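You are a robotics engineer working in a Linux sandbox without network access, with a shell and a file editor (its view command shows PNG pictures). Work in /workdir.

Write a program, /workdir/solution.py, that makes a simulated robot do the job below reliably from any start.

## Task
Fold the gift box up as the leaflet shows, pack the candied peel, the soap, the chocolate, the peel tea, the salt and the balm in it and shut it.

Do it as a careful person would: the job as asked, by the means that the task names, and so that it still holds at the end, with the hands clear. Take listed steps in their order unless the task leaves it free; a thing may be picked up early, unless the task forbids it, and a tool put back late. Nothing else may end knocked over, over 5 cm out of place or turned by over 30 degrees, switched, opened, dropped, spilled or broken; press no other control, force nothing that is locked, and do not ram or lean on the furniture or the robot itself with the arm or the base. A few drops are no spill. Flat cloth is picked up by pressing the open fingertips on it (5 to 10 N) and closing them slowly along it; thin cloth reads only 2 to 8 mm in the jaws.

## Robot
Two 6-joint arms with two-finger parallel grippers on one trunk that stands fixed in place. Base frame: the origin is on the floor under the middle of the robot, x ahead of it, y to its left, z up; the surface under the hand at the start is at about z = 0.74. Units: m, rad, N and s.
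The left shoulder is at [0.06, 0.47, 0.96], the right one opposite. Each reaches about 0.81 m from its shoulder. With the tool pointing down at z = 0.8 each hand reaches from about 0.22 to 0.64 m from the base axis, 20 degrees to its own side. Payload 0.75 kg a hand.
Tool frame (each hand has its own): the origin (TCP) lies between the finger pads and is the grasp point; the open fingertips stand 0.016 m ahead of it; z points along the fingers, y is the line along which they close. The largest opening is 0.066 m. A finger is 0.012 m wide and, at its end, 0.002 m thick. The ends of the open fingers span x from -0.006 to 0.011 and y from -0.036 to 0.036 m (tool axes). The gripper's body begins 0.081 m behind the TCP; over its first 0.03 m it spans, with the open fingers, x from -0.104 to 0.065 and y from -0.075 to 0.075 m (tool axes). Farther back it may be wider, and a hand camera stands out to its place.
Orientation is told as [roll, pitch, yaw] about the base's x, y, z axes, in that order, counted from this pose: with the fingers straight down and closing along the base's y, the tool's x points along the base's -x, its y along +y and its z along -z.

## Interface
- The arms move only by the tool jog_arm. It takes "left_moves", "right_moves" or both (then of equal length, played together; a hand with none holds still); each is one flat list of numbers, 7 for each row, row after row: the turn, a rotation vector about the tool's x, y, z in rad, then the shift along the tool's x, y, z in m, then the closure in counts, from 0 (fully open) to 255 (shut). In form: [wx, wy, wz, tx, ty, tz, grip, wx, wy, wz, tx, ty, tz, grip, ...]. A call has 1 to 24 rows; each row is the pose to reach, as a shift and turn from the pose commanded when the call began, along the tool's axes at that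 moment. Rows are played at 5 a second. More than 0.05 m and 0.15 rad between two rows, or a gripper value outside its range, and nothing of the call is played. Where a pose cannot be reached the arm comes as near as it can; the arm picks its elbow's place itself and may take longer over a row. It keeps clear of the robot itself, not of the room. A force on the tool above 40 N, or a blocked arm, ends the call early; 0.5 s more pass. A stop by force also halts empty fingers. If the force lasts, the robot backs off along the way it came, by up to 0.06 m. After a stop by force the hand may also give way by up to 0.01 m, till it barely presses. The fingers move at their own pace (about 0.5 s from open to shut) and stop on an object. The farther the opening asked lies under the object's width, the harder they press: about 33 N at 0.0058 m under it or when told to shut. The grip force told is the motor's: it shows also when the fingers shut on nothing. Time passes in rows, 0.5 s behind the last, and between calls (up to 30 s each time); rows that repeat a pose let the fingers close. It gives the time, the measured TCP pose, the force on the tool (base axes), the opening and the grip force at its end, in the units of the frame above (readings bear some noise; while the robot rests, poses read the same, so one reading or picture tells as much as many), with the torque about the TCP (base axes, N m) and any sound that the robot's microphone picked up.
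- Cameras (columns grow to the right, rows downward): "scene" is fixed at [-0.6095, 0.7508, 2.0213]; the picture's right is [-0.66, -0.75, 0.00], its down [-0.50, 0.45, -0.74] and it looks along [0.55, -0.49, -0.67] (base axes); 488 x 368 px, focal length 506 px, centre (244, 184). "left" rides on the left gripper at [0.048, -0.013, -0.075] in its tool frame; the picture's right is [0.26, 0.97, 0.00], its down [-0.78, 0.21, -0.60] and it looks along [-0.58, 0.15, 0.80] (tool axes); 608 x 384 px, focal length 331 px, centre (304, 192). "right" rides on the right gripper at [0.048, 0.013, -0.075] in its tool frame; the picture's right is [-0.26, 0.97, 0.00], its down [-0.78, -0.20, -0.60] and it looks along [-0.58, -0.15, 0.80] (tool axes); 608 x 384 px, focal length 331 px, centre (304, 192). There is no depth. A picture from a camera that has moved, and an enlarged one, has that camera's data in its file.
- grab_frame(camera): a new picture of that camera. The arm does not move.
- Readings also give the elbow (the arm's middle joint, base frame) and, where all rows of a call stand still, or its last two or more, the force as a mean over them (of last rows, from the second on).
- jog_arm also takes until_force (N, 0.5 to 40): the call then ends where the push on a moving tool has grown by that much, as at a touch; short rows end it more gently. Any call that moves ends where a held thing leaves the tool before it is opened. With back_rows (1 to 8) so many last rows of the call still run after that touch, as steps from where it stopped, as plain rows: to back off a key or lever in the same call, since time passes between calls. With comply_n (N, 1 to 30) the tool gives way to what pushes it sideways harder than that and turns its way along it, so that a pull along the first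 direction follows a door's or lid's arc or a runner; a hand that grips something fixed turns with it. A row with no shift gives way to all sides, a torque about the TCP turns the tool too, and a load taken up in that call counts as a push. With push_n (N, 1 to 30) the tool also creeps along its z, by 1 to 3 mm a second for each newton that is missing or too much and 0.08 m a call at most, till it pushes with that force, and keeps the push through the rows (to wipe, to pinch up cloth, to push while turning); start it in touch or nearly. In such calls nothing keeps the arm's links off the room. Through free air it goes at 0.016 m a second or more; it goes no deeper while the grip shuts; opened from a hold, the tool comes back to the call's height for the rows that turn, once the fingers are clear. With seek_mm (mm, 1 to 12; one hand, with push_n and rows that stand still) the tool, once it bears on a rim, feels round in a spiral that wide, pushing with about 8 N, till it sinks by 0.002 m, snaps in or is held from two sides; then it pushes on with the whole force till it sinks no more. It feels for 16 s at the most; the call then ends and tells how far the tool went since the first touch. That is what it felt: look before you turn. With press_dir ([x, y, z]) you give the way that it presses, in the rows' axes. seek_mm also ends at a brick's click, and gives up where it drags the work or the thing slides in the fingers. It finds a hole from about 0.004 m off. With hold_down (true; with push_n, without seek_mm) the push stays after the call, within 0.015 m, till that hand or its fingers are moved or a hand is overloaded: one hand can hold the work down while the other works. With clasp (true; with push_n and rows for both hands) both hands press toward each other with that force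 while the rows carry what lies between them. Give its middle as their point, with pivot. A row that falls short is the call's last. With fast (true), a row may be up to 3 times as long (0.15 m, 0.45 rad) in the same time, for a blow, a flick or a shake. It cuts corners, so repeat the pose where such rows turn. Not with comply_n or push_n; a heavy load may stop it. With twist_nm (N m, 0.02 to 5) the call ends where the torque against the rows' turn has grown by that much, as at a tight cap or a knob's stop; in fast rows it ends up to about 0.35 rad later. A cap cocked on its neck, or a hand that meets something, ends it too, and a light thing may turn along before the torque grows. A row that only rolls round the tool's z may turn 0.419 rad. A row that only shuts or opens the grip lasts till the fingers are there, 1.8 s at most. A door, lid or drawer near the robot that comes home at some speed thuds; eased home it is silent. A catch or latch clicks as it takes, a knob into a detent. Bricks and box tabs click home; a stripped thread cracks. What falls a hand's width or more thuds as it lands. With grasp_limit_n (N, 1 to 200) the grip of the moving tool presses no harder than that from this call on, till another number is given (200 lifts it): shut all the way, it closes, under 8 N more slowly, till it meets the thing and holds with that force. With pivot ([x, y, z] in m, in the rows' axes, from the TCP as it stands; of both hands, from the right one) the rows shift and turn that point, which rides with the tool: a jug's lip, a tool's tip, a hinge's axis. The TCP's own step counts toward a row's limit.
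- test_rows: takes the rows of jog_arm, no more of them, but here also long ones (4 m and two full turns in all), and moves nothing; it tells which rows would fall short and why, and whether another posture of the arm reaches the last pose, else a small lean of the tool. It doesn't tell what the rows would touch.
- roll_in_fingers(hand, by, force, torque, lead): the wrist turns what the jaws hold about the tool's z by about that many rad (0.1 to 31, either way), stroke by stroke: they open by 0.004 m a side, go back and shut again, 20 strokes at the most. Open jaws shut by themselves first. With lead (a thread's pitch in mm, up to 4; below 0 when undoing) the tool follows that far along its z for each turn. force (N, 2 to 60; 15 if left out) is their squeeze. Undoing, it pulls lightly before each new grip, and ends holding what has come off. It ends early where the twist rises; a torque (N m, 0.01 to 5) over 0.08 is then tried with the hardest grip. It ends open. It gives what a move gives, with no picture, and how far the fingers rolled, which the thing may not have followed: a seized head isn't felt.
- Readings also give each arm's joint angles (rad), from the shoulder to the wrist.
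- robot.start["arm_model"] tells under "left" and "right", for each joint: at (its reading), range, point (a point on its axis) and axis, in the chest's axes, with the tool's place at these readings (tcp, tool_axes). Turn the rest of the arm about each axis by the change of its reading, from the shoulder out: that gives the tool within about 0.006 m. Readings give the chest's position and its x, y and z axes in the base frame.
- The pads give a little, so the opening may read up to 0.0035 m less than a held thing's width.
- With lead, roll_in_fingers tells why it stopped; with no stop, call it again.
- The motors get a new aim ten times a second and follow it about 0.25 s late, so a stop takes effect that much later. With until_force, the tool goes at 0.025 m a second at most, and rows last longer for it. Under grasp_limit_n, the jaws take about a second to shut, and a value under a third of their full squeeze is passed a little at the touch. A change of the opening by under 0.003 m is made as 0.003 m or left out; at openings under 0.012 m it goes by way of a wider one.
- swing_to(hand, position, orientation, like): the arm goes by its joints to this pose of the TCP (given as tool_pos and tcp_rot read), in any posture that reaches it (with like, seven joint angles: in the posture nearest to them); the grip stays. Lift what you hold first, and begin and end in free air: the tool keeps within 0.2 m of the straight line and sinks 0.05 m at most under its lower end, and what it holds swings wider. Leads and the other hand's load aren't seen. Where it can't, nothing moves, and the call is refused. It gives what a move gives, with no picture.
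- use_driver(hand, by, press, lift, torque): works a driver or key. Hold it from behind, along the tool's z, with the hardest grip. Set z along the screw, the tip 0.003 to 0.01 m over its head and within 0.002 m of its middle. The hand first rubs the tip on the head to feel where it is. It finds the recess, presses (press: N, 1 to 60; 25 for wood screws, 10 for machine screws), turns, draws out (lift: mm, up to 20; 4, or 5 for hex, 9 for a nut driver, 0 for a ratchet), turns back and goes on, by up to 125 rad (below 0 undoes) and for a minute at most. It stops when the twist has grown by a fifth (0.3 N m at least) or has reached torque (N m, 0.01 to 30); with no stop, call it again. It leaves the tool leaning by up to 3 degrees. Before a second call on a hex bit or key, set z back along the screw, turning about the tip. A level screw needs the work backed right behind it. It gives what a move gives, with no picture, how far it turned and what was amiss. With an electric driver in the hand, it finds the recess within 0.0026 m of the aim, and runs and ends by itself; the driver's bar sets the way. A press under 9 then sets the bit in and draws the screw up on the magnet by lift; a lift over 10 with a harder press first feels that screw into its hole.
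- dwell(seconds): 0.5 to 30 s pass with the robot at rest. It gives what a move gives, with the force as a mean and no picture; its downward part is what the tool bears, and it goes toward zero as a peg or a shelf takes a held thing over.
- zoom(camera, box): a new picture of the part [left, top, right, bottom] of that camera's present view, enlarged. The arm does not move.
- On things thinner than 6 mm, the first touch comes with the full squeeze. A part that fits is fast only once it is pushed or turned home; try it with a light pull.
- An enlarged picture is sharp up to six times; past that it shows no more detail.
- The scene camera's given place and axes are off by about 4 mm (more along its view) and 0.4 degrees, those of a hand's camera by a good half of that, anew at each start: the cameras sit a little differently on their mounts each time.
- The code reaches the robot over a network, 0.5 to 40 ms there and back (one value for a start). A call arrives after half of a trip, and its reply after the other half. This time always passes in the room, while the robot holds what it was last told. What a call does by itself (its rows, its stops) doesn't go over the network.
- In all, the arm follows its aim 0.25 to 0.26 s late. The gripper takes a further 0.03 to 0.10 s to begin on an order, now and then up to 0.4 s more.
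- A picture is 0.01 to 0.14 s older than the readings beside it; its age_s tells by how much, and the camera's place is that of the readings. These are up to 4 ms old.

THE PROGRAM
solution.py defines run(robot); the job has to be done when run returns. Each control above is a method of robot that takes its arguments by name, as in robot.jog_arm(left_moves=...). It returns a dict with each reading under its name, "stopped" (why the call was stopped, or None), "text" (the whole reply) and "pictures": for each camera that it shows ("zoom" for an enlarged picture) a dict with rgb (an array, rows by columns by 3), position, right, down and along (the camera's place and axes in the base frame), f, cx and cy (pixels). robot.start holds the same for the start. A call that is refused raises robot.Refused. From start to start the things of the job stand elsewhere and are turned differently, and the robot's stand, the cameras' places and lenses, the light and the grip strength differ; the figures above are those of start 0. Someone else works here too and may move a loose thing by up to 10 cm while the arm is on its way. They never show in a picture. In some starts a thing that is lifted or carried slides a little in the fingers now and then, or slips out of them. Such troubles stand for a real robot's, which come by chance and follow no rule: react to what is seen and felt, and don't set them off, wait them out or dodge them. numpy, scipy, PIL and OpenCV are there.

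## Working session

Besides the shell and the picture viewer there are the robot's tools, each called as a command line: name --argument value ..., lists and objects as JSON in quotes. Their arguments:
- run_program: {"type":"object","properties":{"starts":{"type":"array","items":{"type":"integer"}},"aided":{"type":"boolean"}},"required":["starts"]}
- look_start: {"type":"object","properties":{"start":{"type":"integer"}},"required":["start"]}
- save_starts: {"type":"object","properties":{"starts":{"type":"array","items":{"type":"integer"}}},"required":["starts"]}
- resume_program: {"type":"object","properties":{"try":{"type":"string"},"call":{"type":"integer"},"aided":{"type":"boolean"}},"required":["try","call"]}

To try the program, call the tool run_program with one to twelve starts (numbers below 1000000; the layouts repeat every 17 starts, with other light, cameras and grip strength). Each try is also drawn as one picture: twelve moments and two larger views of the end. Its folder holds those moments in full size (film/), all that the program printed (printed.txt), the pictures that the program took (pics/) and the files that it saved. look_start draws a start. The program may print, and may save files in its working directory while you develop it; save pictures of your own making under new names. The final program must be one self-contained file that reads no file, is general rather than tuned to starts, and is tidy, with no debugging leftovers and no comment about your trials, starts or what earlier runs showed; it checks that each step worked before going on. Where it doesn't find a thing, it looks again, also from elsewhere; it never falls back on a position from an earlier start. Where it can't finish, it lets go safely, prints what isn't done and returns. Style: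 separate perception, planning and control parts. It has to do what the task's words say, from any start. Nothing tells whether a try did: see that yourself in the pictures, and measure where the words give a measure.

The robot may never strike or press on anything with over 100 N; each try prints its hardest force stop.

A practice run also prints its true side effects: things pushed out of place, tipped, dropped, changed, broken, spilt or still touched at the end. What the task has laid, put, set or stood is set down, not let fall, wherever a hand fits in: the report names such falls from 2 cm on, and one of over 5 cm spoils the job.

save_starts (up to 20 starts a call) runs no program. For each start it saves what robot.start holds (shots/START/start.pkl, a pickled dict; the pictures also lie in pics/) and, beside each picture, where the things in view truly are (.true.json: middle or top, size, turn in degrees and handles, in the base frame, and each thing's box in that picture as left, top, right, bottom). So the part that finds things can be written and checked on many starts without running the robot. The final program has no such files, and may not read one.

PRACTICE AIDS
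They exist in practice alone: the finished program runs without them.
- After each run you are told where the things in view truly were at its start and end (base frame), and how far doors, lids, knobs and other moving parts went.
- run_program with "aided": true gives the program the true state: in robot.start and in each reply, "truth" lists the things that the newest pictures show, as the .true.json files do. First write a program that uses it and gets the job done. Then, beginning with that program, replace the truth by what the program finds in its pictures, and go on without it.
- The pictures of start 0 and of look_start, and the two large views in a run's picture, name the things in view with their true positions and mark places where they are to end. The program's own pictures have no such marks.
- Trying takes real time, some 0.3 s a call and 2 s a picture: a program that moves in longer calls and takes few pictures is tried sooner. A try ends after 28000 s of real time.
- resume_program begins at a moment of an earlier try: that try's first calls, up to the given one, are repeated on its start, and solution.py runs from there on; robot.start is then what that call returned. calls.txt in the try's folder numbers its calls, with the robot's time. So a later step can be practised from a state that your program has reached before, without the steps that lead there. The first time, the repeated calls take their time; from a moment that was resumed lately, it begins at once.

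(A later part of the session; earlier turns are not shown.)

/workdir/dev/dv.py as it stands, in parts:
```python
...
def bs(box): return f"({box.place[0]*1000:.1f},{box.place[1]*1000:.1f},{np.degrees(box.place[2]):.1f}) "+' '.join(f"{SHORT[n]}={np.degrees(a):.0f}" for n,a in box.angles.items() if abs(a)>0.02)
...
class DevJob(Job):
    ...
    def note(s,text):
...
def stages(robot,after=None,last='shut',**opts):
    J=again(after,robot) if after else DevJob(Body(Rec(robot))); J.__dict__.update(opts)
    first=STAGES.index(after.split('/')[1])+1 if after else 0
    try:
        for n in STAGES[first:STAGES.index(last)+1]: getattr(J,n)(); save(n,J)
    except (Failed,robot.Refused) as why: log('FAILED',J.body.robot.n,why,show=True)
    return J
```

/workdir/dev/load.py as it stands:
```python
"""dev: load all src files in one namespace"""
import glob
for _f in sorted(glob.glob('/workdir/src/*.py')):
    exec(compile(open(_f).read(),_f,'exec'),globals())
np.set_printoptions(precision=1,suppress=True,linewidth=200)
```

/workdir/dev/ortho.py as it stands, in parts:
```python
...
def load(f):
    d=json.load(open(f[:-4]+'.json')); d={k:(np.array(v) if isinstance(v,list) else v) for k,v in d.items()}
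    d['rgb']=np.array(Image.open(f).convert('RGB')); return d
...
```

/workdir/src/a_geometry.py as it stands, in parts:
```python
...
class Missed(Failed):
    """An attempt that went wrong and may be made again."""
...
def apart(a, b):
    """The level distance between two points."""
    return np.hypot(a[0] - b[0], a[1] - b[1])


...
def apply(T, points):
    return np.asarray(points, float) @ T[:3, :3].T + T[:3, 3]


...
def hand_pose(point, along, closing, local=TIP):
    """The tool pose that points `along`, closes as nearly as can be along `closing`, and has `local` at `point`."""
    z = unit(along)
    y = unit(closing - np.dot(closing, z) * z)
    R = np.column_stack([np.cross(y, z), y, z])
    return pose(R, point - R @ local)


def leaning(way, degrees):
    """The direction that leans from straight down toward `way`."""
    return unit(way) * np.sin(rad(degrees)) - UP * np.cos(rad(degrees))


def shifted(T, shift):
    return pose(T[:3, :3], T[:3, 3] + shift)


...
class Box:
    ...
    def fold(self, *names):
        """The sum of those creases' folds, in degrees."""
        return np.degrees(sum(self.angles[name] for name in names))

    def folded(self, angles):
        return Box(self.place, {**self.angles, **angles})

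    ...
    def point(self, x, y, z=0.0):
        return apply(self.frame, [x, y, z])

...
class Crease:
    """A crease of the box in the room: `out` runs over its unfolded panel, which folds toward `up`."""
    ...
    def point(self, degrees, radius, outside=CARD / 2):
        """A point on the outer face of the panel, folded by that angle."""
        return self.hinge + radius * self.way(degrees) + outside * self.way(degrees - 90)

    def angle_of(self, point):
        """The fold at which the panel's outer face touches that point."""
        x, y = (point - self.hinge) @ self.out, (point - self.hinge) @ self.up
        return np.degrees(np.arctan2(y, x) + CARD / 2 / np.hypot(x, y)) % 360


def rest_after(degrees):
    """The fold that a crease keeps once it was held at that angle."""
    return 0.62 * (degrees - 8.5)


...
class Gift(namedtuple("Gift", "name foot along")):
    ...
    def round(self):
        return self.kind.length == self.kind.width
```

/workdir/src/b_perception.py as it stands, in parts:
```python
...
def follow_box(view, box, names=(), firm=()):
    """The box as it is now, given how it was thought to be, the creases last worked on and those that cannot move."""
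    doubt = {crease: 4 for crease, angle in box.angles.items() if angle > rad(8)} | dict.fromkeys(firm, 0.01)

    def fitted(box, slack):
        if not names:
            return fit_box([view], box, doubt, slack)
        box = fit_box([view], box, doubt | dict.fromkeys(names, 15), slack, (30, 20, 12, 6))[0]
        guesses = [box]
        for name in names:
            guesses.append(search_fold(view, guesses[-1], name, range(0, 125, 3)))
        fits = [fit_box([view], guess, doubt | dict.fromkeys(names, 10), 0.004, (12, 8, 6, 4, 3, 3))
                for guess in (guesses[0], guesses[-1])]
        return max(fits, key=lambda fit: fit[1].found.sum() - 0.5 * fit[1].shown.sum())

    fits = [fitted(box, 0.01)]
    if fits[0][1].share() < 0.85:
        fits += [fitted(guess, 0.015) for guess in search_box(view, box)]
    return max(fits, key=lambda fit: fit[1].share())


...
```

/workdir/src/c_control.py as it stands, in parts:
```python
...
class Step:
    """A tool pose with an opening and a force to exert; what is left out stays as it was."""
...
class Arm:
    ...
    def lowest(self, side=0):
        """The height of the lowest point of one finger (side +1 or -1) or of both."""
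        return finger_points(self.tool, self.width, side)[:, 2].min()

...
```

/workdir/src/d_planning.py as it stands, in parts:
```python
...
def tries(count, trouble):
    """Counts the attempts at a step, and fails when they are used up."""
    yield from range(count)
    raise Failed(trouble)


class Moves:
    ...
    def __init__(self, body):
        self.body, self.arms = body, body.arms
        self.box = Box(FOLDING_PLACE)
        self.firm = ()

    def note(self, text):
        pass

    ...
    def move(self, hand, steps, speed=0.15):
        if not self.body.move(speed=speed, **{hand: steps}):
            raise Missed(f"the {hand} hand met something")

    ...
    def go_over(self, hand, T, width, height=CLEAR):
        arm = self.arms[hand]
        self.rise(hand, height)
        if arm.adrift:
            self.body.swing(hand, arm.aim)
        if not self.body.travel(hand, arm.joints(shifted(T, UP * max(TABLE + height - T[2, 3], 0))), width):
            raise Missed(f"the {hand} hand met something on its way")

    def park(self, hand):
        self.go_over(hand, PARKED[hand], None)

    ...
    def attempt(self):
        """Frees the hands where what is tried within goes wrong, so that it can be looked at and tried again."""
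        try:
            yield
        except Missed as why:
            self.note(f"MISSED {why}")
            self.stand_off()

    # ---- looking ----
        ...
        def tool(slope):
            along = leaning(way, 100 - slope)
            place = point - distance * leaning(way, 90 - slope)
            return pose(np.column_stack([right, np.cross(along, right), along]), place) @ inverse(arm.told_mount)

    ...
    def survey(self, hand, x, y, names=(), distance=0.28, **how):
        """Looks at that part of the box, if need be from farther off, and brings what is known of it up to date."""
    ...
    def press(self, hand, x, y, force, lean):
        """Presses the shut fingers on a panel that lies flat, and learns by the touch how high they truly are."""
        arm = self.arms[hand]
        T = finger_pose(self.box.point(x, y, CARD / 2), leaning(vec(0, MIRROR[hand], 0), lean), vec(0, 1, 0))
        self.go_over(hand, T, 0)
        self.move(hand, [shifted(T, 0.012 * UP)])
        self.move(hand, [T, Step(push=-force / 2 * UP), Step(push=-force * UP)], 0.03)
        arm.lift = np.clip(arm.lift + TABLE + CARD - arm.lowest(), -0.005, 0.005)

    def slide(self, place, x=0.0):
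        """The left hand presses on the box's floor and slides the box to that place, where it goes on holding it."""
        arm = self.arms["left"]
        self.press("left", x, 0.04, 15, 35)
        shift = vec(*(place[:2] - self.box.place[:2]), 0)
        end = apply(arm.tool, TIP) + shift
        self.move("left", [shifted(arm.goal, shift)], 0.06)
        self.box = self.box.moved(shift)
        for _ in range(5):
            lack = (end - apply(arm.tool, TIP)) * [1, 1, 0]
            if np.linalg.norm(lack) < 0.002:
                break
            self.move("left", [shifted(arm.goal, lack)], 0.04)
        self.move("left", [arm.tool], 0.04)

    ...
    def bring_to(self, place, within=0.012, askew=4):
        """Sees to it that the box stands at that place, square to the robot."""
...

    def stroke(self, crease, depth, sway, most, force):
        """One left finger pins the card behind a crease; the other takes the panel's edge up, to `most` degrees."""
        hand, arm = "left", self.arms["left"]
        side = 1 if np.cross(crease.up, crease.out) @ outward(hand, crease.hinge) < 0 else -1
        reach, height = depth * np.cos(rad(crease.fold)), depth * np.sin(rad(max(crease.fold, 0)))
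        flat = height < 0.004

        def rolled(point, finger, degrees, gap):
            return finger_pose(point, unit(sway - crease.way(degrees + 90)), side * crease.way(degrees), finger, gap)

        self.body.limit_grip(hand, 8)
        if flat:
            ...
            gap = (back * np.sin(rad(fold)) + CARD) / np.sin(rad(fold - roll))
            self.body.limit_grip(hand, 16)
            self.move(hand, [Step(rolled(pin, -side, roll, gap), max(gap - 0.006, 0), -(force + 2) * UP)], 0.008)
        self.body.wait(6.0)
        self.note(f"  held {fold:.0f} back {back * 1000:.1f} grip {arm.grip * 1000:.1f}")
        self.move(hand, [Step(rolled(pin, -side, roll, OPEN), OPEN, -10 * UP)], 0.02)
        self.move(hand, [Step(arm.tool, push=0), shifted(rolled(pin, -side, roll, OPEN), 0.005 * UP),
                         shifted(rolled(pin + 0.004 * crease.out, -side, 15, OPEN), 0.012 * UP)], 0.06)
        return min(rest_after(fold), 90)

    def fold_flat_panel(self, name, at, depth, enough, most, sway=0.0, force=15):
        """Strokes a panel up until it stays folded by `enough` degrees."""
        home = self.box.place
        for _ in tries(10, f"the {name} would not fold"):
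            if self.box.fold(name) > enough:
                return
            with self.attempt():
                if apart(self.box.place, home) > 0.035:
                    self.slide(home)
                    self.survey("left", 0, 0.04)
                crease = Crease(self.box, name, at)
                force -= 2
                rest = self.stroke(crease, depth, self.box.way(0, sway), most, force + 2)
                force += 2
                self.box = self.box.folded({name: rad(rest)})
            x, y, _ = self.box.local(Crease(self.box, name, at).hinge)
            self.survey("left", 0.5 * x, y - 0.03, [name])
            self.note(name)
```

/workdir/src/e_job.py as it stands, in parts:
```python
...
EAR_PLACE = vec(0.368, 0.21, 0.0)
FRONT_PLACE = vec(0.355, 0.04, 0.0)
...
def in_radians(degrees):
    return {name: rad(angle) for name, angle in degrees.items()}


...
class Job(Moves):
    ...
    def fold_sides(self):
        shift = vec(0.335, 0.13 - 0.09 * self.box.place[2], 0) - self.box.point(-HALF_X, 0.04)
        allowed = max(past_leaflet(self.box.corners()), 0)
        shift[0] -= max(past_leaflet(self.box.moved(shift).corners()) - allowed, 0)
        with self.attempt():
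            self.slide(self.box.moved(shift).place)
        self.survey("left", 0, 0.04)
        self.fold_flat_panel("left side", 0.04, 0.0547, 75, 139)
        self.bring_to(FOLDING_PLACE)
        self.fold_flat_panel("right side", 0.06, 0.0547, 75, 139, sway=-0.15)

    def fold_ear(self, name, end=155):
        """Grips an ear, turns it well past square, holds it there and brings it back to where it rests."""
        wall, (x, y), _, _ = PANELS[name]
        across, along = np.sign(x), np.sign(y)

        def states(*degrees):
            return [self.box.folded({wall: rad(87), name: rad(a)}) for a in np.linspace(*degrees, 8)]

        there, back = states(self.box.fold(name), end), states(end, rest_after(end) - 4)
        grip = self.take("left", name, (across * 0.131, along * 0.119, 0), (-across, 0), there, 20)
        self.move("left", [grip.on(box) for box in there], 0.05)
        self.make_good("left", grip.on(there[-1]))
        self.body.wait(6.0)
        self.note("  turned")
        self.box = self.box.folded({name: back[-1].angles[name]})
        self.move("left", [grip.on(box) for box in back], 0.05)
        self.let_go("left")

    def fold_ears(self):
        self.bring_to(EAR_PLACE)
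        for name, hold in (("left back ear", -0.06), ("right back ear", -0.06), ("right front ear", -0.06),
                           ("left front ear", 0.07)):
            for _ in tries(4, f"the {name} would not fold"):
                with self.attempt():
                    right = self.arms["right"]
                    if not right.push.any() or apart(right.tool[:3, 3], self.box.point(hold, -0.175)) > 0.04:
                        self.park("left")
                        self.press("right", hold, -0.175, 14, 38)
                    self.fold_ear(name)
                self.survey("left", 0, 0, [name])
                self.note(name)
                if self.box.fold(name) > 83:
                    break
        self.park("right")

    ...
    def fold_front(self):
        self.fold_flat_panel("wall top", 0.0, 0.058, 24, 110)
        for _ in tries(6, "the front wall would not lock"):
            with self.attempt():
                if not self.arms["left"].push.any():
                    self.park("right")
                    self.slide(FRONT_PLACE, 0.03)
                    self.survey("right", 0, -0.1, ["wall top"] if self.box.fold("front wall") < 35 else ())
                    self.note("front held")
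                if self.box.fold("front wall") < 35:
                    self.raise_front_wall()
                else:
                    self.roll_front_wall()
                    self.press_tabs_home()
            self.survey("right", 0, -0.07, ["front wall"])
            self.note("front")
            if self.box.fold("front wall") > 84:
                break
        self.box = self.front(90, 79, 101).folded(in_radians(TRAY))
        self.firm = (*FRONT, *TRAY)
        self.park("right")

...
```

```bash
cd /workdir; cat dev/dv.py; cat dev/x_lid.py
```

```text
from load import *
import pickle,os,json
from PIL import Image
class Rec:
    """counts calls, keeps last truth"""
    keep=False
    def __init__(s,robot): s._r=robot; s.n=0; s.start=robot.start; s.Refused=robot.Refused; s.truth=robot.start.get('truth'); s.log=[]
    def __getattr__(s,k):
        f=getattr(s._r,k)
        def g(**kw):
            s.n+=1; r=f(**kw)
            if r.get('truth'):
                new={t['name']:t for t in r['truth']}
                if s.keep and s.truth: new={**{t['name']:t for t in s.truth},**new}
                s.truth=list(new.values())
            if r.get('stopped'): log('  STOP',s.n,r['stopped'][:90],show='left the tool' not in r['stopped'])
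            if r.get('heard'): log('  SOUND',s.n,r['heard'],show=True)
            return r
        return g
SHORT={'right side':'RS','left side':'LS','right back ear':'RBE','left back ear':'LBE','right front ear':'RFE','left front ear':'LFE','front wall':'FW','wall top':'WT','inner wall':'IW','back wall':'BW','lid':'LID','right lid wing':'RW','left lid wing':'LW','lid flap':'FLAP'}
LONG={v:k for k,v in SHORT.items()}
def tr(robot,allp=False):
    if not robot.truth: return ''
    d={t['name']:t for t in robot.truth}; b=d.get('gift box')
    o=f"box {b['centre']} y{b['yaw']:.0f} t{b['tilt']} " if b else ''
    return o+' '.join(f"{SHORT[n]}={d['gift box '+n]['now']:g}" for n in SHORT if 'gift box '+n in d and (allp or abs(d['gift box '+n]['now'])>0.6))
def ckpt(name,robot,state):
    import copy
    B=state['B']; r=B.robot; B.robot=None; rep=B.reply; B.reply={k:v for k,v in rep.items() if k!='pictures'}
    pickle.dump((robot.n,state),open(name+'.pkl','wb')); B.robot=r; print('CKPT',name,robot.n)
def resume(path,robot):
    n,state=pickle.load(open('/workdir/runs/'+path+'.pkl','rb')); robot.n=n; state['B'].robot=robot
    for a in state['B'].arms.values(): a.__dict__.setdefault('adrift',False); a.__dict__.setdefault('wanted',a.ordered)
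    return state
def snap(robot,P,half=0.1):
    c=pickle.load(open('/workdir/dev/scene_cam.pkl','rb')) if 'pictures' not in robot.start or 'scene' not in robot.start['pictures'] else robot.start['pictures']['scene']
    q=np.asarray(P)-c['position']; d=q@c['along']; u=c['cx']+c['f']*q@c['right']/d; v=c['cy']+c['f']*q@c['down']/d; w=c['f']*half/d
    robot.zoom(camera='scene',box=[int(max(u-w,0)),int(max(v-.75*w,0)),int(min(u+w,488)),int(min(v+.75*w,368))])
def setcam(i):
    c=pickle.load(open(f'/workdir/shots/{i}/start.pkl','rb'))['pictures']['scene']; pickle.dump(c,open('/workdir/dev/scene_cam.pkl','wb'))

def overlay(view,box,name=None):
    im=view.rgb.copy(); im[view.hidden>0]=im[view.hidden>0]//2+np.uint8([0,0,60])
    for n,F in box.frames().items():
        Q=in_front(apply(inverse(view.camera)@F,OUTLINES[n]))
        if len(Q)>2: cv2.polylines(im,[np.round(np.clip(view.pixels(Q),-3e4,3e4)*16).astype(np.int32)],True,(0,255,0),1,cv2.LINE_AA,4)
    if name: Image.fromarray(im).save(name+'.png')
    return im
def bs(box): return f"({box.place[0]*1000:.1f},{box.place[1]*1000:.1f},{np.degrees(box.place[2]):.1f}) "+' '.join(f"{SHORT[n]}={np.degrees(a):.0f}" for n,a in box.angles.items() if abs(a)>0.02)
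LOG=[]
def log(*a,show=False):
    t=' '.join(map(str,a)); open('log.txt','a').write(t+'\n')
    if show: print(t)
class DevJob(Job):
    verbose=False; watch=None; both=False; show=False
    def note(s,text):
        r=s.body.robot
        if text.startswith(' '):
            A=' '.join(f"{h[0].upper()} w={a.width*1000:.1f} sq={a.squeeze:.0f} F={np.linalg.norm(a.force):.0f} e={(a.tool[:3,3]-a.goal[:3,3])*1000}" for h,a in s.arms.items() if a.tool[2,3]<0.93)
            t=''
            if s.verbose:
                r.grab_frame(camera=s.watch or 'scene')
                if s.both: r.keep=True; [r.grab_frame(camera=c) for c in ('left','right','scene') if c!=(s.watch or 'scene')]; r.keep=False
                t=tr(r)
            log(f"[{r.n}] {text}: {A} | {t}",show=s.show); return
        log(f"[{r.n}] {text}: {bs(s.box)} sh={getattr(s,'sh',0):.2f} | {tr(r)}",show=s.show or 'MISS' in text)
    def note_fit(s,v,box,ag):
        r=s.body.robot; s.sh=ag.share(); overlay(v,box,f'ov{r.n:04d}')
        if s.sh<0.75: log(f'[{r.n}] POOR FIT {s.sh:.2f} {bs(box)}',show=True)
    def note_gift(s,gift,seen):
        r=s.body.robot; T={t['name']:t for t in r.truth or []}; t=T.get(gift.name)
        log(f"[{r.n}] glance {gift.name} far={gift.foot[:2]*1000} near={seen.foot[:2]*1000 if seen else None} true={t and t['centre']}")
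_look=Body.look
def _saving_look(s,hand):
    v=_look(s,hand); r=s.robot
    if isinstance(r,Rec) and r.n>50: pickle.dump(dict(view=v.__dict__|dict(warmth=None,tint=None,hidden=v.hidden>0),truth=r.truth),open(f'view{r.n:04d}.pkl','wb'))
    return v
Body.look=_saving_look
def load_view(path):
    d=pickle.load(open(path,'rb')); v=View.__new__(View); v.__dict__.update(d['view']); v.hidden=v.hidden.astype(np.float32)
    soft=cv2.GaussianBlur(v.rgb.astype(np.float32),(0,0),0.7); v.warmth=soft[...,0]-soft[...,2]; v.tint=np.log(soft[...,0]+12)-np.log(soft[...,2]+12)
    return v,d['truth']
def save(name,J):
    B=J.body; r=B.robot; B.robot=None; B.reply={k:v for k,v in B.reply.items() if k!='pictures'}
    pickle.dump((r.n,dict(B=B,box=J.box,firm=J.firm)),open(name+'.pkl','wb')); B.robot=r; log('CKPT',name,r.n,tr(r),show=True)
def again(path,robot):
    robot=Rec(robot); S=resume(path,robot); S['B'].__dict__.setdefault('clicks',0); J=DevJob(S['B']); J.box=S['box']; J.firm=S.get('firm',()); return J
STAGES=['get_bearings','fold_sides','fold_ears','fold_front','crease_lid','raise_back_wall','pack','shut']
def stages(robot,after=None,last='shut',**opts):
    J=again(after,robot) if after else DevJob(Body(Rec(robot))); J.__dict__.update(opts)
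    first=STAGES.index(after.split('/')[1])+1 if after else 0
    try:
        for n in STAGES[first:STAGES.index(last)+1]: getattr(J,n)(); save(n,J)
    except (Failed,robot.Refused) as why: log('FAILED',J.body.robot.n,why,show=True)
    return J
from dv import *
def lift_lid(J):
    J.press('right',0.0,-0.005,18,20)
    st=lambda *d:[J.box.folded({'back wall':rad(a*0.3),'lid':rad(a*0.7)}) for a in np.linspace(*d,6)]
    there=st(0,46)
    g=J.take('left','lid flap',(0.0,0.315,0),(0,-1),there,15)
    J.move('left',[g.on(b) for b in there],0.08); J.make_good('left',g.on(there[-1]),within=0.003); J.body.wait(5); J.note('  lifted')
    back=st(46,18); J.move('left',[g.on(b) for b in back],0.08); J.box=back[-1]
    J.let_go('left'); J.note('  let go'); J.note('lift')
def tip(J,y,z,lean): return J.from_behind(J.box.point(0,y,z),lean)
def push_up(J):
    T=tip(J,0.315,0.012,45)
    J.go_over('left',T,0,0.14)
    J.move('left',[T,tip(J,0.272,0.012,45),tip(J,0.258,0.06,70)],0.08); J.note('  scooped')
    J.move('left',[tip(J,0.215,0.07,75),tip(J,0.165,0.06,72)],0.06); J.make_good('left',tip(J,0.165,0.06,72),within=0.003); J.note('  under')
    for w,l in ((30,36),(45,33),(60,32),(72,32)):
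        T=J.on_lid(w,l,0.048,72); J.move('left',[T],0.05); J.make_good('left',T,within=0.003); J.note(f'  wall {w} {l}')
    J.body.wait(6); J.note('  held')
    J.move('left',[J.on_lid(55,25,0.048,72),J.on_lid(35,15,0.055,72)],0.08); J.note('  back'); J.note('push')
    J.box=J.box.folded({'back wall':rad(38),'lid':rad(18)})
def fork(J,rear,front,fixed=1):
    span=rear-front; gap=min(np.linalg.norm(span),OPEN)
    return Step(hand_pose(rear if fixed>0 else front,np.cross(span,J.box.way(1,0)),span,pad_end(fixed,gap)),gap)
def close(J):
    J.move('left',[J.on_lid(w,l,r,lean) for w,l,r,lean in ((55,20,0.048,72),(75,24,0.048,72),(89,28,0.05,70),(89,45,0.052,64),(89,58,0.054,58))],0.05)
    J.make_good('left',J.on_lid(89,58,0.054,58),within=0.003,ways=(0,1,1))
    J.note('  half'); save('half',J)
def tucker(J,l,f,off=0.0,a=0.03):
    box=J.box.folded({'back wall':rad(90),'lid':rad(l),'lid flap':rad(f)})
    return fork(J,Crease(box,'lid').point(l,0.127),Crease(box,'lid flap').point(f,a,CARD/2+off))
def sync(J):
    L=J.arms['left']; y=apply(inverse(J.box.frame),apply(L.tool,TIP))[1]-HALF_Y-CARD/2-0.0015
    J.box=Box(J.box.place+np.r_[J.box.way(0,y)[:2],0],J.box.angles); print('   shift',round(y*1000,1))
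def shut(J,peak=106):
    R=J.arms['right']; L=J.arms['left']; f0=np.degrees(J.box.angles['lid flap'])
    J.move('right',[Step(R.tool,push=0),shifted(R.tool,J.box.way(0,-0.004,0.005)),shifted(R.tool,J.box.way(0,-0.06,0.01)),shifted(R.tool,J.box.way(0,-0.07,0.12))],0.08)
    J.note('  off ridge'); J.watch='right'
    J.box=Box(J.box.place+np.r_[J.box.way(0,-0.008)[:2],0],J.box.angles)
    S=tucker(J,65,f0,0.012); J.move('right',[Step(shifted(S.tool,0.06*UP),S.width)]); J.make_good('right',shifted(S.tool,0.06*UP),within=0.002)
    J.move('right',[shifted(R.goal,-0.06*UP)],0.05); J.note('  on lid')
    T=J.from_behind(J.box.point(0,HALF_Y+CARD/2+0.0015,0.047),70)
    J.move('left',[shifted(L.tool,J.box.way(0,0.02,0.01)),shifted(T,J.box.way(0,0.035,0.035)),shifted(T,J.box.way(0,0.03))],0.08); J.make_good('left',shifted(T,J.box.way(0,0.03)),within=0.002)
    J.move('left',[shifted(L.goal,J.box.way(0,-0.03))],0.03); J.make_good('left',T,ways=(0,1,0),within=0.002); sync(J); J.note('  backstop'); save('backstop',J)
    for l,f,p in ((66,80,1),(67,peak,2)):
        S=tucker(J,l,f); J.move('right',[Step(S.tool,S.width,J.box.way(0,p))],0.03)
        sync(J); S=tucker(J,l,f); J.make_good('right',S.tool,pad_end(-1,S.width),within=0.0015,ways=(0,1,1)); J.note(f'  tuck {l} {f}')
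    lack=R.goal[:3,3]-S.tool[:3,3]
    J.move('right',[Step(shifted(T.tool,lack),T.width) for T in (tucker(J,71,peak),tucker(J,76,peak-4))],0.03); J.note('  in'); save('tucked',J)
    def press(l):
        p=Crease(J.box.folded({'back wall':rad(90),'lid':rad(l)}),'lid').point(l,0.127)
        return Step(hand_pose(p,leaning(J.box.way(0,1),20),J.box.way(0,1),pad_end(1,0.06)),0.06)
    J.move('right',[Step(press(76).tool,0.06,0),press(84),press(91)],0.03)
    J.make_good('right',press(91).tool,pad_end(1,0.06),ways=(0,0,1)); J.note('  down')
    J.move('left',[shifted(L.tool,J.box.way(0,0.03,0.03))],0.05); J.note('  left off'); save('down',J)
    J.move('right',[shifted(R.goal,0.005*UP),shifted(R.goal,0.04*UP)],0.02); J.note('  right off')
    for t in (3,10,30):
        J.body.wait(t); J.note(f'  wait {t}')
def ridge(J,y=-0.077):
    T=hand_pose(J.box.point(0,y,0.0595),leaning(J.box.way(0,1),52),J.box.way(0,1))
    J.go_over('right',T,0,0.14); J.move('right',[shifted(T,0.012*UP)]); J.make_good('right',shifted(T,0.012*UP))
    J.move('right',[T,Step(push=-6*UP),Step(push=-12*UP)],0.03)
```

```bash
cd /workdir; ls runs | tail -5; cat runs/064_start11/log.txt | cut -c1-260; cat dev/load.py; cat dev/fake.py | head -50; cat dev/t1.py
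```

```text
061_start11
062_start11
063_start11
063_start12
064_start11
[246]   135: L w=0.0 sq=5 F=9 e=[-2.1 -0.7  3.5] R w=0.0 sq=19 F=17 e=[-1.9  2.  -2.4] | box [0.367, 0.204, 0.741] y5 t0 LS=128.5 RFE=-1.3
[249]   8 N: L w=0.0 sq=5 F=9 e=[-3.5  0.5 -0.9] R w=0.0 sq=19 F=18 e=[-2.   2.  -2.4] | box [0.367, 0.204, 0.741] y5 t0 LS=133.8 RFE=-1.3
[252]   16 N: L w=0.0 sq=5 F=9 e=[-5.7  1.1 -2.9] R w=0.0 sq=20 F=18 e=[-1.9  2.  -2.4] | box [0.367, 0.204, 0.741] y5 t0 LS=137.1 LBE=-3.8 RFE=-1.3 LFE=-3.7
[255]   24 N: L w=0.0 sq=5 F=13 e=[-7.8  1.7 -5.9] R w=0.0 sq=19 F=17 e=[-1.9  2.1 -2.4] | box [0.367, 0.204, 0.741] y5 t0 LS=142.2 LBE=-12.9 RFE=-1.3 LFE=-12.7
[258]   30 N: L w=0.0 sq=5 F=16 e=[-7.7  1.9 -6.4] R w=0.0 sq=18 F=17 e=[-1.9  2.1 -2.4] | box [0.367, 0.204, 0.741] y5 t0 LS=146.1 LBE=-22.8 RFE=-1.3 LFE=-22.6
[260]   held: L w=0.0 sq=4 F=15 e=[-7.5  1.9 -6.5] R w=0.0 sq=19 F=17 e=[-1.9  2.1 -2.4] | box [0.367, 0.204, 0.741] y5 t0 LS=146.6 LBE=-24.6 RFE=-1.3 LFE=-24.3
[265] rest: (367.3,201.7,4.7) RS=80 LS=87 sh=0.96 | box [0.367, 0.204, 0.742] y5 t0 RS=79.1 LS=87.2 LBE=-10.4 RFE=-1.3 LFE=-10.3
[269]   135: L w=0.0 sq=5 F=13 e=[3.5 2.2 7.8] R w=0.0 sq=18 F=18 e=[-1.9  2.  -2.4] | box [0.367, 0.204, 0.742] y5 t0 RS=124.8 RBE=-1.3 RFE=-1.3 LFE=-10.3
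[272]   8 N: L w=0.0 sq=5 F=6 e=[0.4 2.3 5.1] R w=0.0 sq=19 F=16 e=[-1.9  2.  -2.4] | box [0.367, 0.204, 0.741] y5 t0 RS=132.4 RBE=-1.3 RFE=-1.3 LFE=-10.3
[275]   16 N: L w=0.0 sq=5 F=8 e=[-1.   2.2  3.8] R w=0.0 sq=19 F=17 e=[-1.9  2.  -2.4] | box [0.367, 0.204, 0.741] y5 t0 RS=137.3 RBE=-4 RFE=-3.9 LFE=-10.3
[278]   24 N: L w=0.0 sq=5 F=12 e=[-3.1  2.3  0.4] R w=0.0 sq=19 F=17 e=[-1.9  2.1 -2.4] | box [0.367, 0.204, 0.741] y5 t0 RS=145.1 RBE=-19.8 RFE=-19.6 LFE=-10.3
[281]   30 N: L w=0.0 sq=5 F=17 e=[-4.7  2.  -2.6] R w=0.0 sq=19 F=17 e=[-1.9  2.1 -2.4] | box [0.367, 0.204, 0.741] y5 t0 RS=151.5 RBE=-39.1 RFE=-38.8 LFE=-10.3
[283]   held: L w=0.0 sq=5 F=13 e=[-6.9  1.9 -6.6] R w=0.0 sq=19 F=18 e=[-1.9  2.1 -2.4] | box [0.367, 0.204, 0.741] y5 t0 RS=157.1 RBE=-60.2 RFE=-60 LFE=-10.3
[288] POOR FIT 0.57 (366.1,201.8,4.7) RS=92 LS=88
[291] POOR FIT 0.65 (365.8,201.9,4.6) RS=92 LS=88
[294] POOR FIT 0.68 (366.4,201.3,4.7) RS=92 LS=88
[294] rest: (366.4,201.3,4.7) RS=92 LS=88 sh=0.68 | box [0.367, 0.204, 0.742] y5 t0 RS=92.3 LS=87.2 RFE=-27.8 LFE=-10.3
"""dev: load all src files in one namespace"""
import glob
for _f in sorted(glob.glob('/workdir/src/*.py')):
    exec(compile(open(_f).read(),_f,'exec'),globals())
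np.set_printoptions(precision=1,suppress=True,linewidth=200)
"""kinematic dry run: checks reach and clearances"""
from dv import *
from scipy.spatial import cKDTree, ConvexHull
def surf(h,step=0.008):
    H=ConvexHull(h); out=[]
    for s in H.simplices:
        a,b,c=h[s]; n=int(max(np.linalg.norm(a-b),np.linalg.norm(a-c),np.linalg.norm(b-c))/step)+1
        out+=[a+(b-a)*i/n+(c-a)*j/n for i in range(n+1) for j in range(n+1-i)]
    out=np.array(out); return out[np.unique(np.round(out/step*1.3),axis=0,return_index=True)[1]]
_H=hand_hulls(0); FP=[surf(h) for h in _H[:2]]; BP=np.vstack([surf(h,0.012) for h in _H[2:]])
def pts(hand,q,w):
    e,wr,T=chain(hand,q)
    return apply(T,np.vstack([FP[0]+[0,w/2,0],FP[1]-[0,w/2,0]])),apply(T,BP),e+(wr-e)*np.linspace(0,1,12)[:,None]
class DryBody(Body):
    def __init__(s,start=11):
        class R: pass
        r=R(); r.start=pickle.load(open(f'/workdir/shots/{start}/start.pkl','rb')); super().__init__(r); s.reset(); s.job=None; s.rows=0
    def reset(s): s.m=dict(hands=9,table=9,stand=9,leaf=9,box=9,bend=9,q1=0,q5=0,q4=9,q3=0)
    def report(s,tag): print(f"{tag:22s}",' '.join(f"{k}={v*1000:.0f}" if k in('hands','table','stand','leaf','box') else f"{k}={v:.2f}" for k,v in s.m.items()),'rows',s.rows); s.reset()
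    def play(s,plan,**kw):
        for row in zip(*plan.values()):
            s.rows+=1
            for h,(q,st) in zip(plan,row):
                a=s.arms[h]; a.aim=a.q=q; a.read=forward(h,q); a.grip=a.width=st.width; a.push=st.push
            P={h:pts(h,a.q,a.width) for h,a in s.arms.items()}; m=s.m
            L,R=[np.vstack(P[h][:2]) for h in HANDS]
            m['hands']=min(m['hands'],cKDTree(L).query(R,distance_upper_bound=0.1)[0].min(),cKDTree(L).query(P['right'][2])[0].min()-0.04,cKDTree(R).query(P['left'][2])[0].min()-0.04)
            for h in plan:
                A=np.vstack(P[h][:2]); q=s.arms[h].q
                m['table']=min(m['table'],P[h][1][:,2].min()-TABLE)
                m['stand']=min(m['stand'],np.maximum(A[:,0]-0.183,A[:,2]-0.835).min())
                m['leaf']=min(m['leaf'],np.maximum.reduce([0.61+(A[:,2]-TABLE)*0.35-A[:,0],A[:,1]-0.2,A[:,2]-1.05]).min())
                if s.job is not None:
                    fr=s.job.box.frames(); rim=np.einsum('nij,nj->ni',np.array([fr[n] for n in NAMES])[RIM_PANEL][:,:3],np.c_[RIM_POINT,np.ones(len(RIM_POINT))])
                    m['box']=min(m['box'],cKDTree(rim).query(P[h][1])[0].min())
                m['bend']=min(m['bend'],q[2]-CRANK); m['q1']=max(m['q1'],q[1]); m['q5']=max(m['q5'],abs(q[5])); m['q4']=min(m['q4'],q[4]); m['q3']=max(m['q3'],abs(q[3]))
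        return True
    def limit_grip(s,h,f): pass
    def wait(s,t): s.rows+=int(t*5)
    def look(s,h): return None
    def swing(s,h,q): s.arms[h].adrift=False; s.travel(h,q)
class DryJob(Job):
    def note(s,text):
        if not text.startswith(" "): s.body.report(text)
    def survey(s,hand,x,y,names=(),distance=0.28,**how): s.view_of(hand,s.box.point(x,y),distance,**how)
def dry(place=(0.399,0.06,0.244),angles={}):
    B=DryBody(); J=DryJob(B); J.box=Box(place,{LONG[k]:rad(v) for k,v in angles.items()}); B.job=J; J.park('left'); J.park('right'); B.reset(); return J
import sys; sys.path.insert(0,'/workdir/dev')
from fake import *
def step(J,tag,f):
    try: f()
    except Failed as e: print('FAILED',tag,e)
    J.body.report(tag)
Job.take_=Job.take
def tk(s,*a,**k):
    h=a[0]; mv=s.move
    def m(hand,steps,speed=0.15):
        mv(hand,steps,speed)
        if s.arms[hand].width==0: s.arms[hand].width=0.003
    s.move=m
    try: return s.take_(*a,**k)
    finally: del s.move
DryJob.take=tk
for place in [(0.421,0.048,34),(0.409,0.053,-34),(0.395,0.057,-19),(0.462,0.044,3),(0.389,0.055,5),(0.44,0.025,-17),(0.42,0.064,25)]:
    J=dry((*place[:2],rad(place[2]))); J.note=lambda t:None
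    ff=J.fold_flat_panel
    def f(name,*a,**k):
        if name=='left side': print(place,'->',bs(J.box),J.box.point(-HALF_X,0.04)*1000,J.box.corners()[:,0].min())
        ff(name,*a,**k)
    J.fold_flat_panel=f
    step(J,'sides',J.fold_sides)
step(J,'ears',J.fold_ears)
step(J,'iw',lambda:J.fold_flat_panel("wall top", 0.0, 0.058, 24, 110))
step(J,'slide',lambda:J.slide(FRONT_PLACE,0.03))
step(J,'raise',J.raise_front_wall)
step(J,'roll',J.roll_front_wall); J.box=J.front(90,50,115)
step(J,'tabs',J.press_tabs_home); J.box=J.front(90,79,101).folded(in_radians(TRAY)); J.park('right')
step(J,'lid',J.crease_lid)
step(J,'bw',J.raise_back_wall)
```

```bash
cd /workdir; python3 - <<'E'
import re
p='src/e_job.py'; s=open(p).read()
s=s.replace('''    def fold_ear(self, name, end=155):''','''    def square_side(self, name, end=146.5):
        """Presses a side down into the box, farther than a stroke takes it, so that it stays upright."""
        arm, crease = self.arms["left"], Crease(self.box, name, 0.03)

        def on_side(degrees):
            along = leaning(-crease.out, np.interp(degrees, (78, 135), (25, 5)))
            return hand_pose(crease.point(degrees, 0.045, CARD / 2 + 0.002), along, self.box.way(1, 0))

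        start, force = shifted(on_side(78), 0.012 * crease.out), 10
        self.go_over("left", start, 0)
        self.move("left", [start])
        self.move("left", [on_side(a) for a in np.linspace(78, end, 8)], 0.04)
        for _ in range(12):
            self.move("left", [Step(push=-force * UP)] * 3)
            force = np.clip(force + 0.7 * (end - crease.angle_of(apply(arm.tool, TIP))), 0, 34)
            self.note(f"  side {crease.angle_of(apply(arm.tool, TIP)):.1f} next {force:.0f}")
        self.move("left", [Step(arm.tool, push=0)] + [on_side(a) for a in np.linspace(140, 80, 6)] + [start], 0.05)

    def square_sides(self):
        for name in ("left side", "right side"):
            ears = [ear for ear in NAMES if PANELS[ear][0] == name]
            for _ in tries(3, f"the {name} would not stand upright"):
                with self.attempt():
                    self.hold_blank(0, -0.11)
                    self.square_side(name)
                    self.box = self.box.folded(in_radians({name: 87} | dict.fromkeys(ears, -12)))
                self.survey("left", 0, 0, [name, *ears])
                self.note(name)
                if self.box.fold(name) > 83:
                    break

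    def hold_blank(self, x, y):
        """The right hand presses there on the part of the blank that still lies flat, unless it does so already."""
        right = self.arms["right"]
        if not right.push.any() or apart(right.tool[:3, 3], self.box.point(x, y)) > 0.04:
            self.park("left")
            self.press("right", x, y, 15, 38)

    def fold_ear(self, name, end=155):''')
s=s.replace('''                    right = self.arms["right"]
                    if not right.push.any() or apart(right.tool[:3, 3], self.box.point(hold, -0.175)) > 0.04:
                        self.park("left")
                        self.press("right", hold, -0.175, 14, 38)
                    self.fold_ear(name)''','''                    self.hold_blank(hold, -0.175)
                    self.fold_ear(name)''')
s=s.replace('''    def fold_ears(self):
        self.bring_to(EAR_PLACE)
''','''    def fold_ears(self):
''')
s=s.replace('''    def square_sides(self):
''','''    def square_sides(self):
        self.bring_to(EAR_PLACE)
''')
s=s.replace("there, back = states(self.box.fold(name), end)","there, back = states(max(self.box.fold(name), 0), end)")
s=s.replace("self.slide(FRONT_PLACE, 0.03)","self.slide(FRONT_PLACE)")
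open(p,'w').write(s)
p='src/d_planning.py'; s=open(p).read()
s=s.replace("def slide(self, place, x=0.0):","def slide(self, place):").replace('self.press("left", x, 0.04, 15, 35)','self.press("left", 0, 0.04, 15, 35)')
s=s.replace('''        arm.lift = np.clip(arm.lift + TABLE + CARD - arm.lowest(), -0.005, 0.005)
''','''        lift = arm.lift + TABLE + CARD - arm.lowest()
        if abs(lift) > 0.0045:
            raise Missed(f"the {hand} fingers did not come down on the card")
        arm.lift = lift
''')
s=s.replace('''    def stroke(self, crease, depth, sway, most, force):
        """One left finger pins the card behind a crease; the other takes the panel's edge up, to `most` degrees."""
        hand, arm = "left", self.arms["left"]
''','''    def stroke(self, name, at, depth, sway, most, force):
        """One left finger pins the card behind a crease; the other takes the panel's edge up, to `most` degrees."""
        hand, arm, crease = "left", self.arms["left"], Crease(self.box, name, at)
''')
s=s.replace('''        return min(rest_after(fold), 90)
''','''        self.box = self.box.folded({name: rad(min(rest_after(fold), 90))})
''')
s=s.replace('''            with self.attempt():
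                if apart(self.box.place, home) > 0.035:
                    self.slide(home)
                    self.survey("left", 0, 0.04)
                crease = Crease(self.box, name, at)
                force -= 2
                rest = self.stroke(crease, depth, self.box.way(0, sway), most, force + 2)
                force += 2
                self.box = self.box.folded({name: rad(rest)})
''','''            with self.attempt():
                if apart(self.box.place, home) > 0.035:
                    self.slide(home)
                    self.survey("left", 0, 0.04)
                self.stroke(name, at, depth, self.box.way(0, sway), most, max(force - 2 * (self.misses - misses), 9))
''')
s=s.replace('''        home = self.box.place
        for _ in tries(10''','''        home, misses = self.box.place, self.misses
        for _ in tries(10''')
s=s.replace('''        self.firm = ()

''','''        self.firm = ()
        self.misses = 0

''',1)
s=s.replace('''            self.note(f"MISSED {why}")
''','''            self.note(f"MISSED {why}")
            self.misses += 1
''')
open(p,'w').write(s)
p='src/b_perception.py'; s=open(p).read()
s=s.replace("if angle > rad(8)}","if abs(angle) > rad(8)}")
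s=s.replace("name, range(0, 125, 3))",'name, range(-45 if "ear" in name else 0, 125, 3))')
open(p,'w').write(s)
p='dev/dv.py'; s=open(p).read()
s=s.replace("'fold_sides','fold_ears'","'fold_sides','square_sides','fold_ears'")
open(p,'w').write(s)
E
grep -n "lift" runs/063_start1*/log.txt | head; python3 - <<'E'
import sys; sys.path.insert(0,'/workdir/dev')
from dv import *
for s in (11,12):
  for st in ('fold_sides','fold_ears'):
    n,S=pickle.load(open(f'/workdir/runs/063_start{s}/{st}.pkl','rb'))
    print(s,st,n,{h:round(a.lift*1000,1) for h,a in S['B'].arms.items()},bs(S['box']))
E
cat > solution.py <<'E'
import sys; sys.path.insert(0,'/workdir/dev')
from dv import *
def run(robot):
    stages(robot,'063_start11/fold_sides','fold_front',verbose=True,watch='left')
E
```

```text
11 fold_sides 238 {'left': np.float64(2.6), 'right': 0.0} (366.4,201.2,4.8) RS=80 LS=78
11 fold_ears 340 {'left': np.float64(2.6), 'right': np.float64(2.1)} (362.4,212.5,0.9) RS=80 LS=79 RBE=87 LBE=87 RFE=89 LFE=87
12 fold_sides 234 {'left': np.float64(2.5), 'right': 0.0} (369.1,202.7,4.4) RS=79 LS=77
12 fold_ears 346 {'left': np.float64(2.5), 'right': np.float64(2.0)} (361.3,213.6,2.3) RS=80 LS=79 RBE=88 LBE=87 RFE=89 LFE=87
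```

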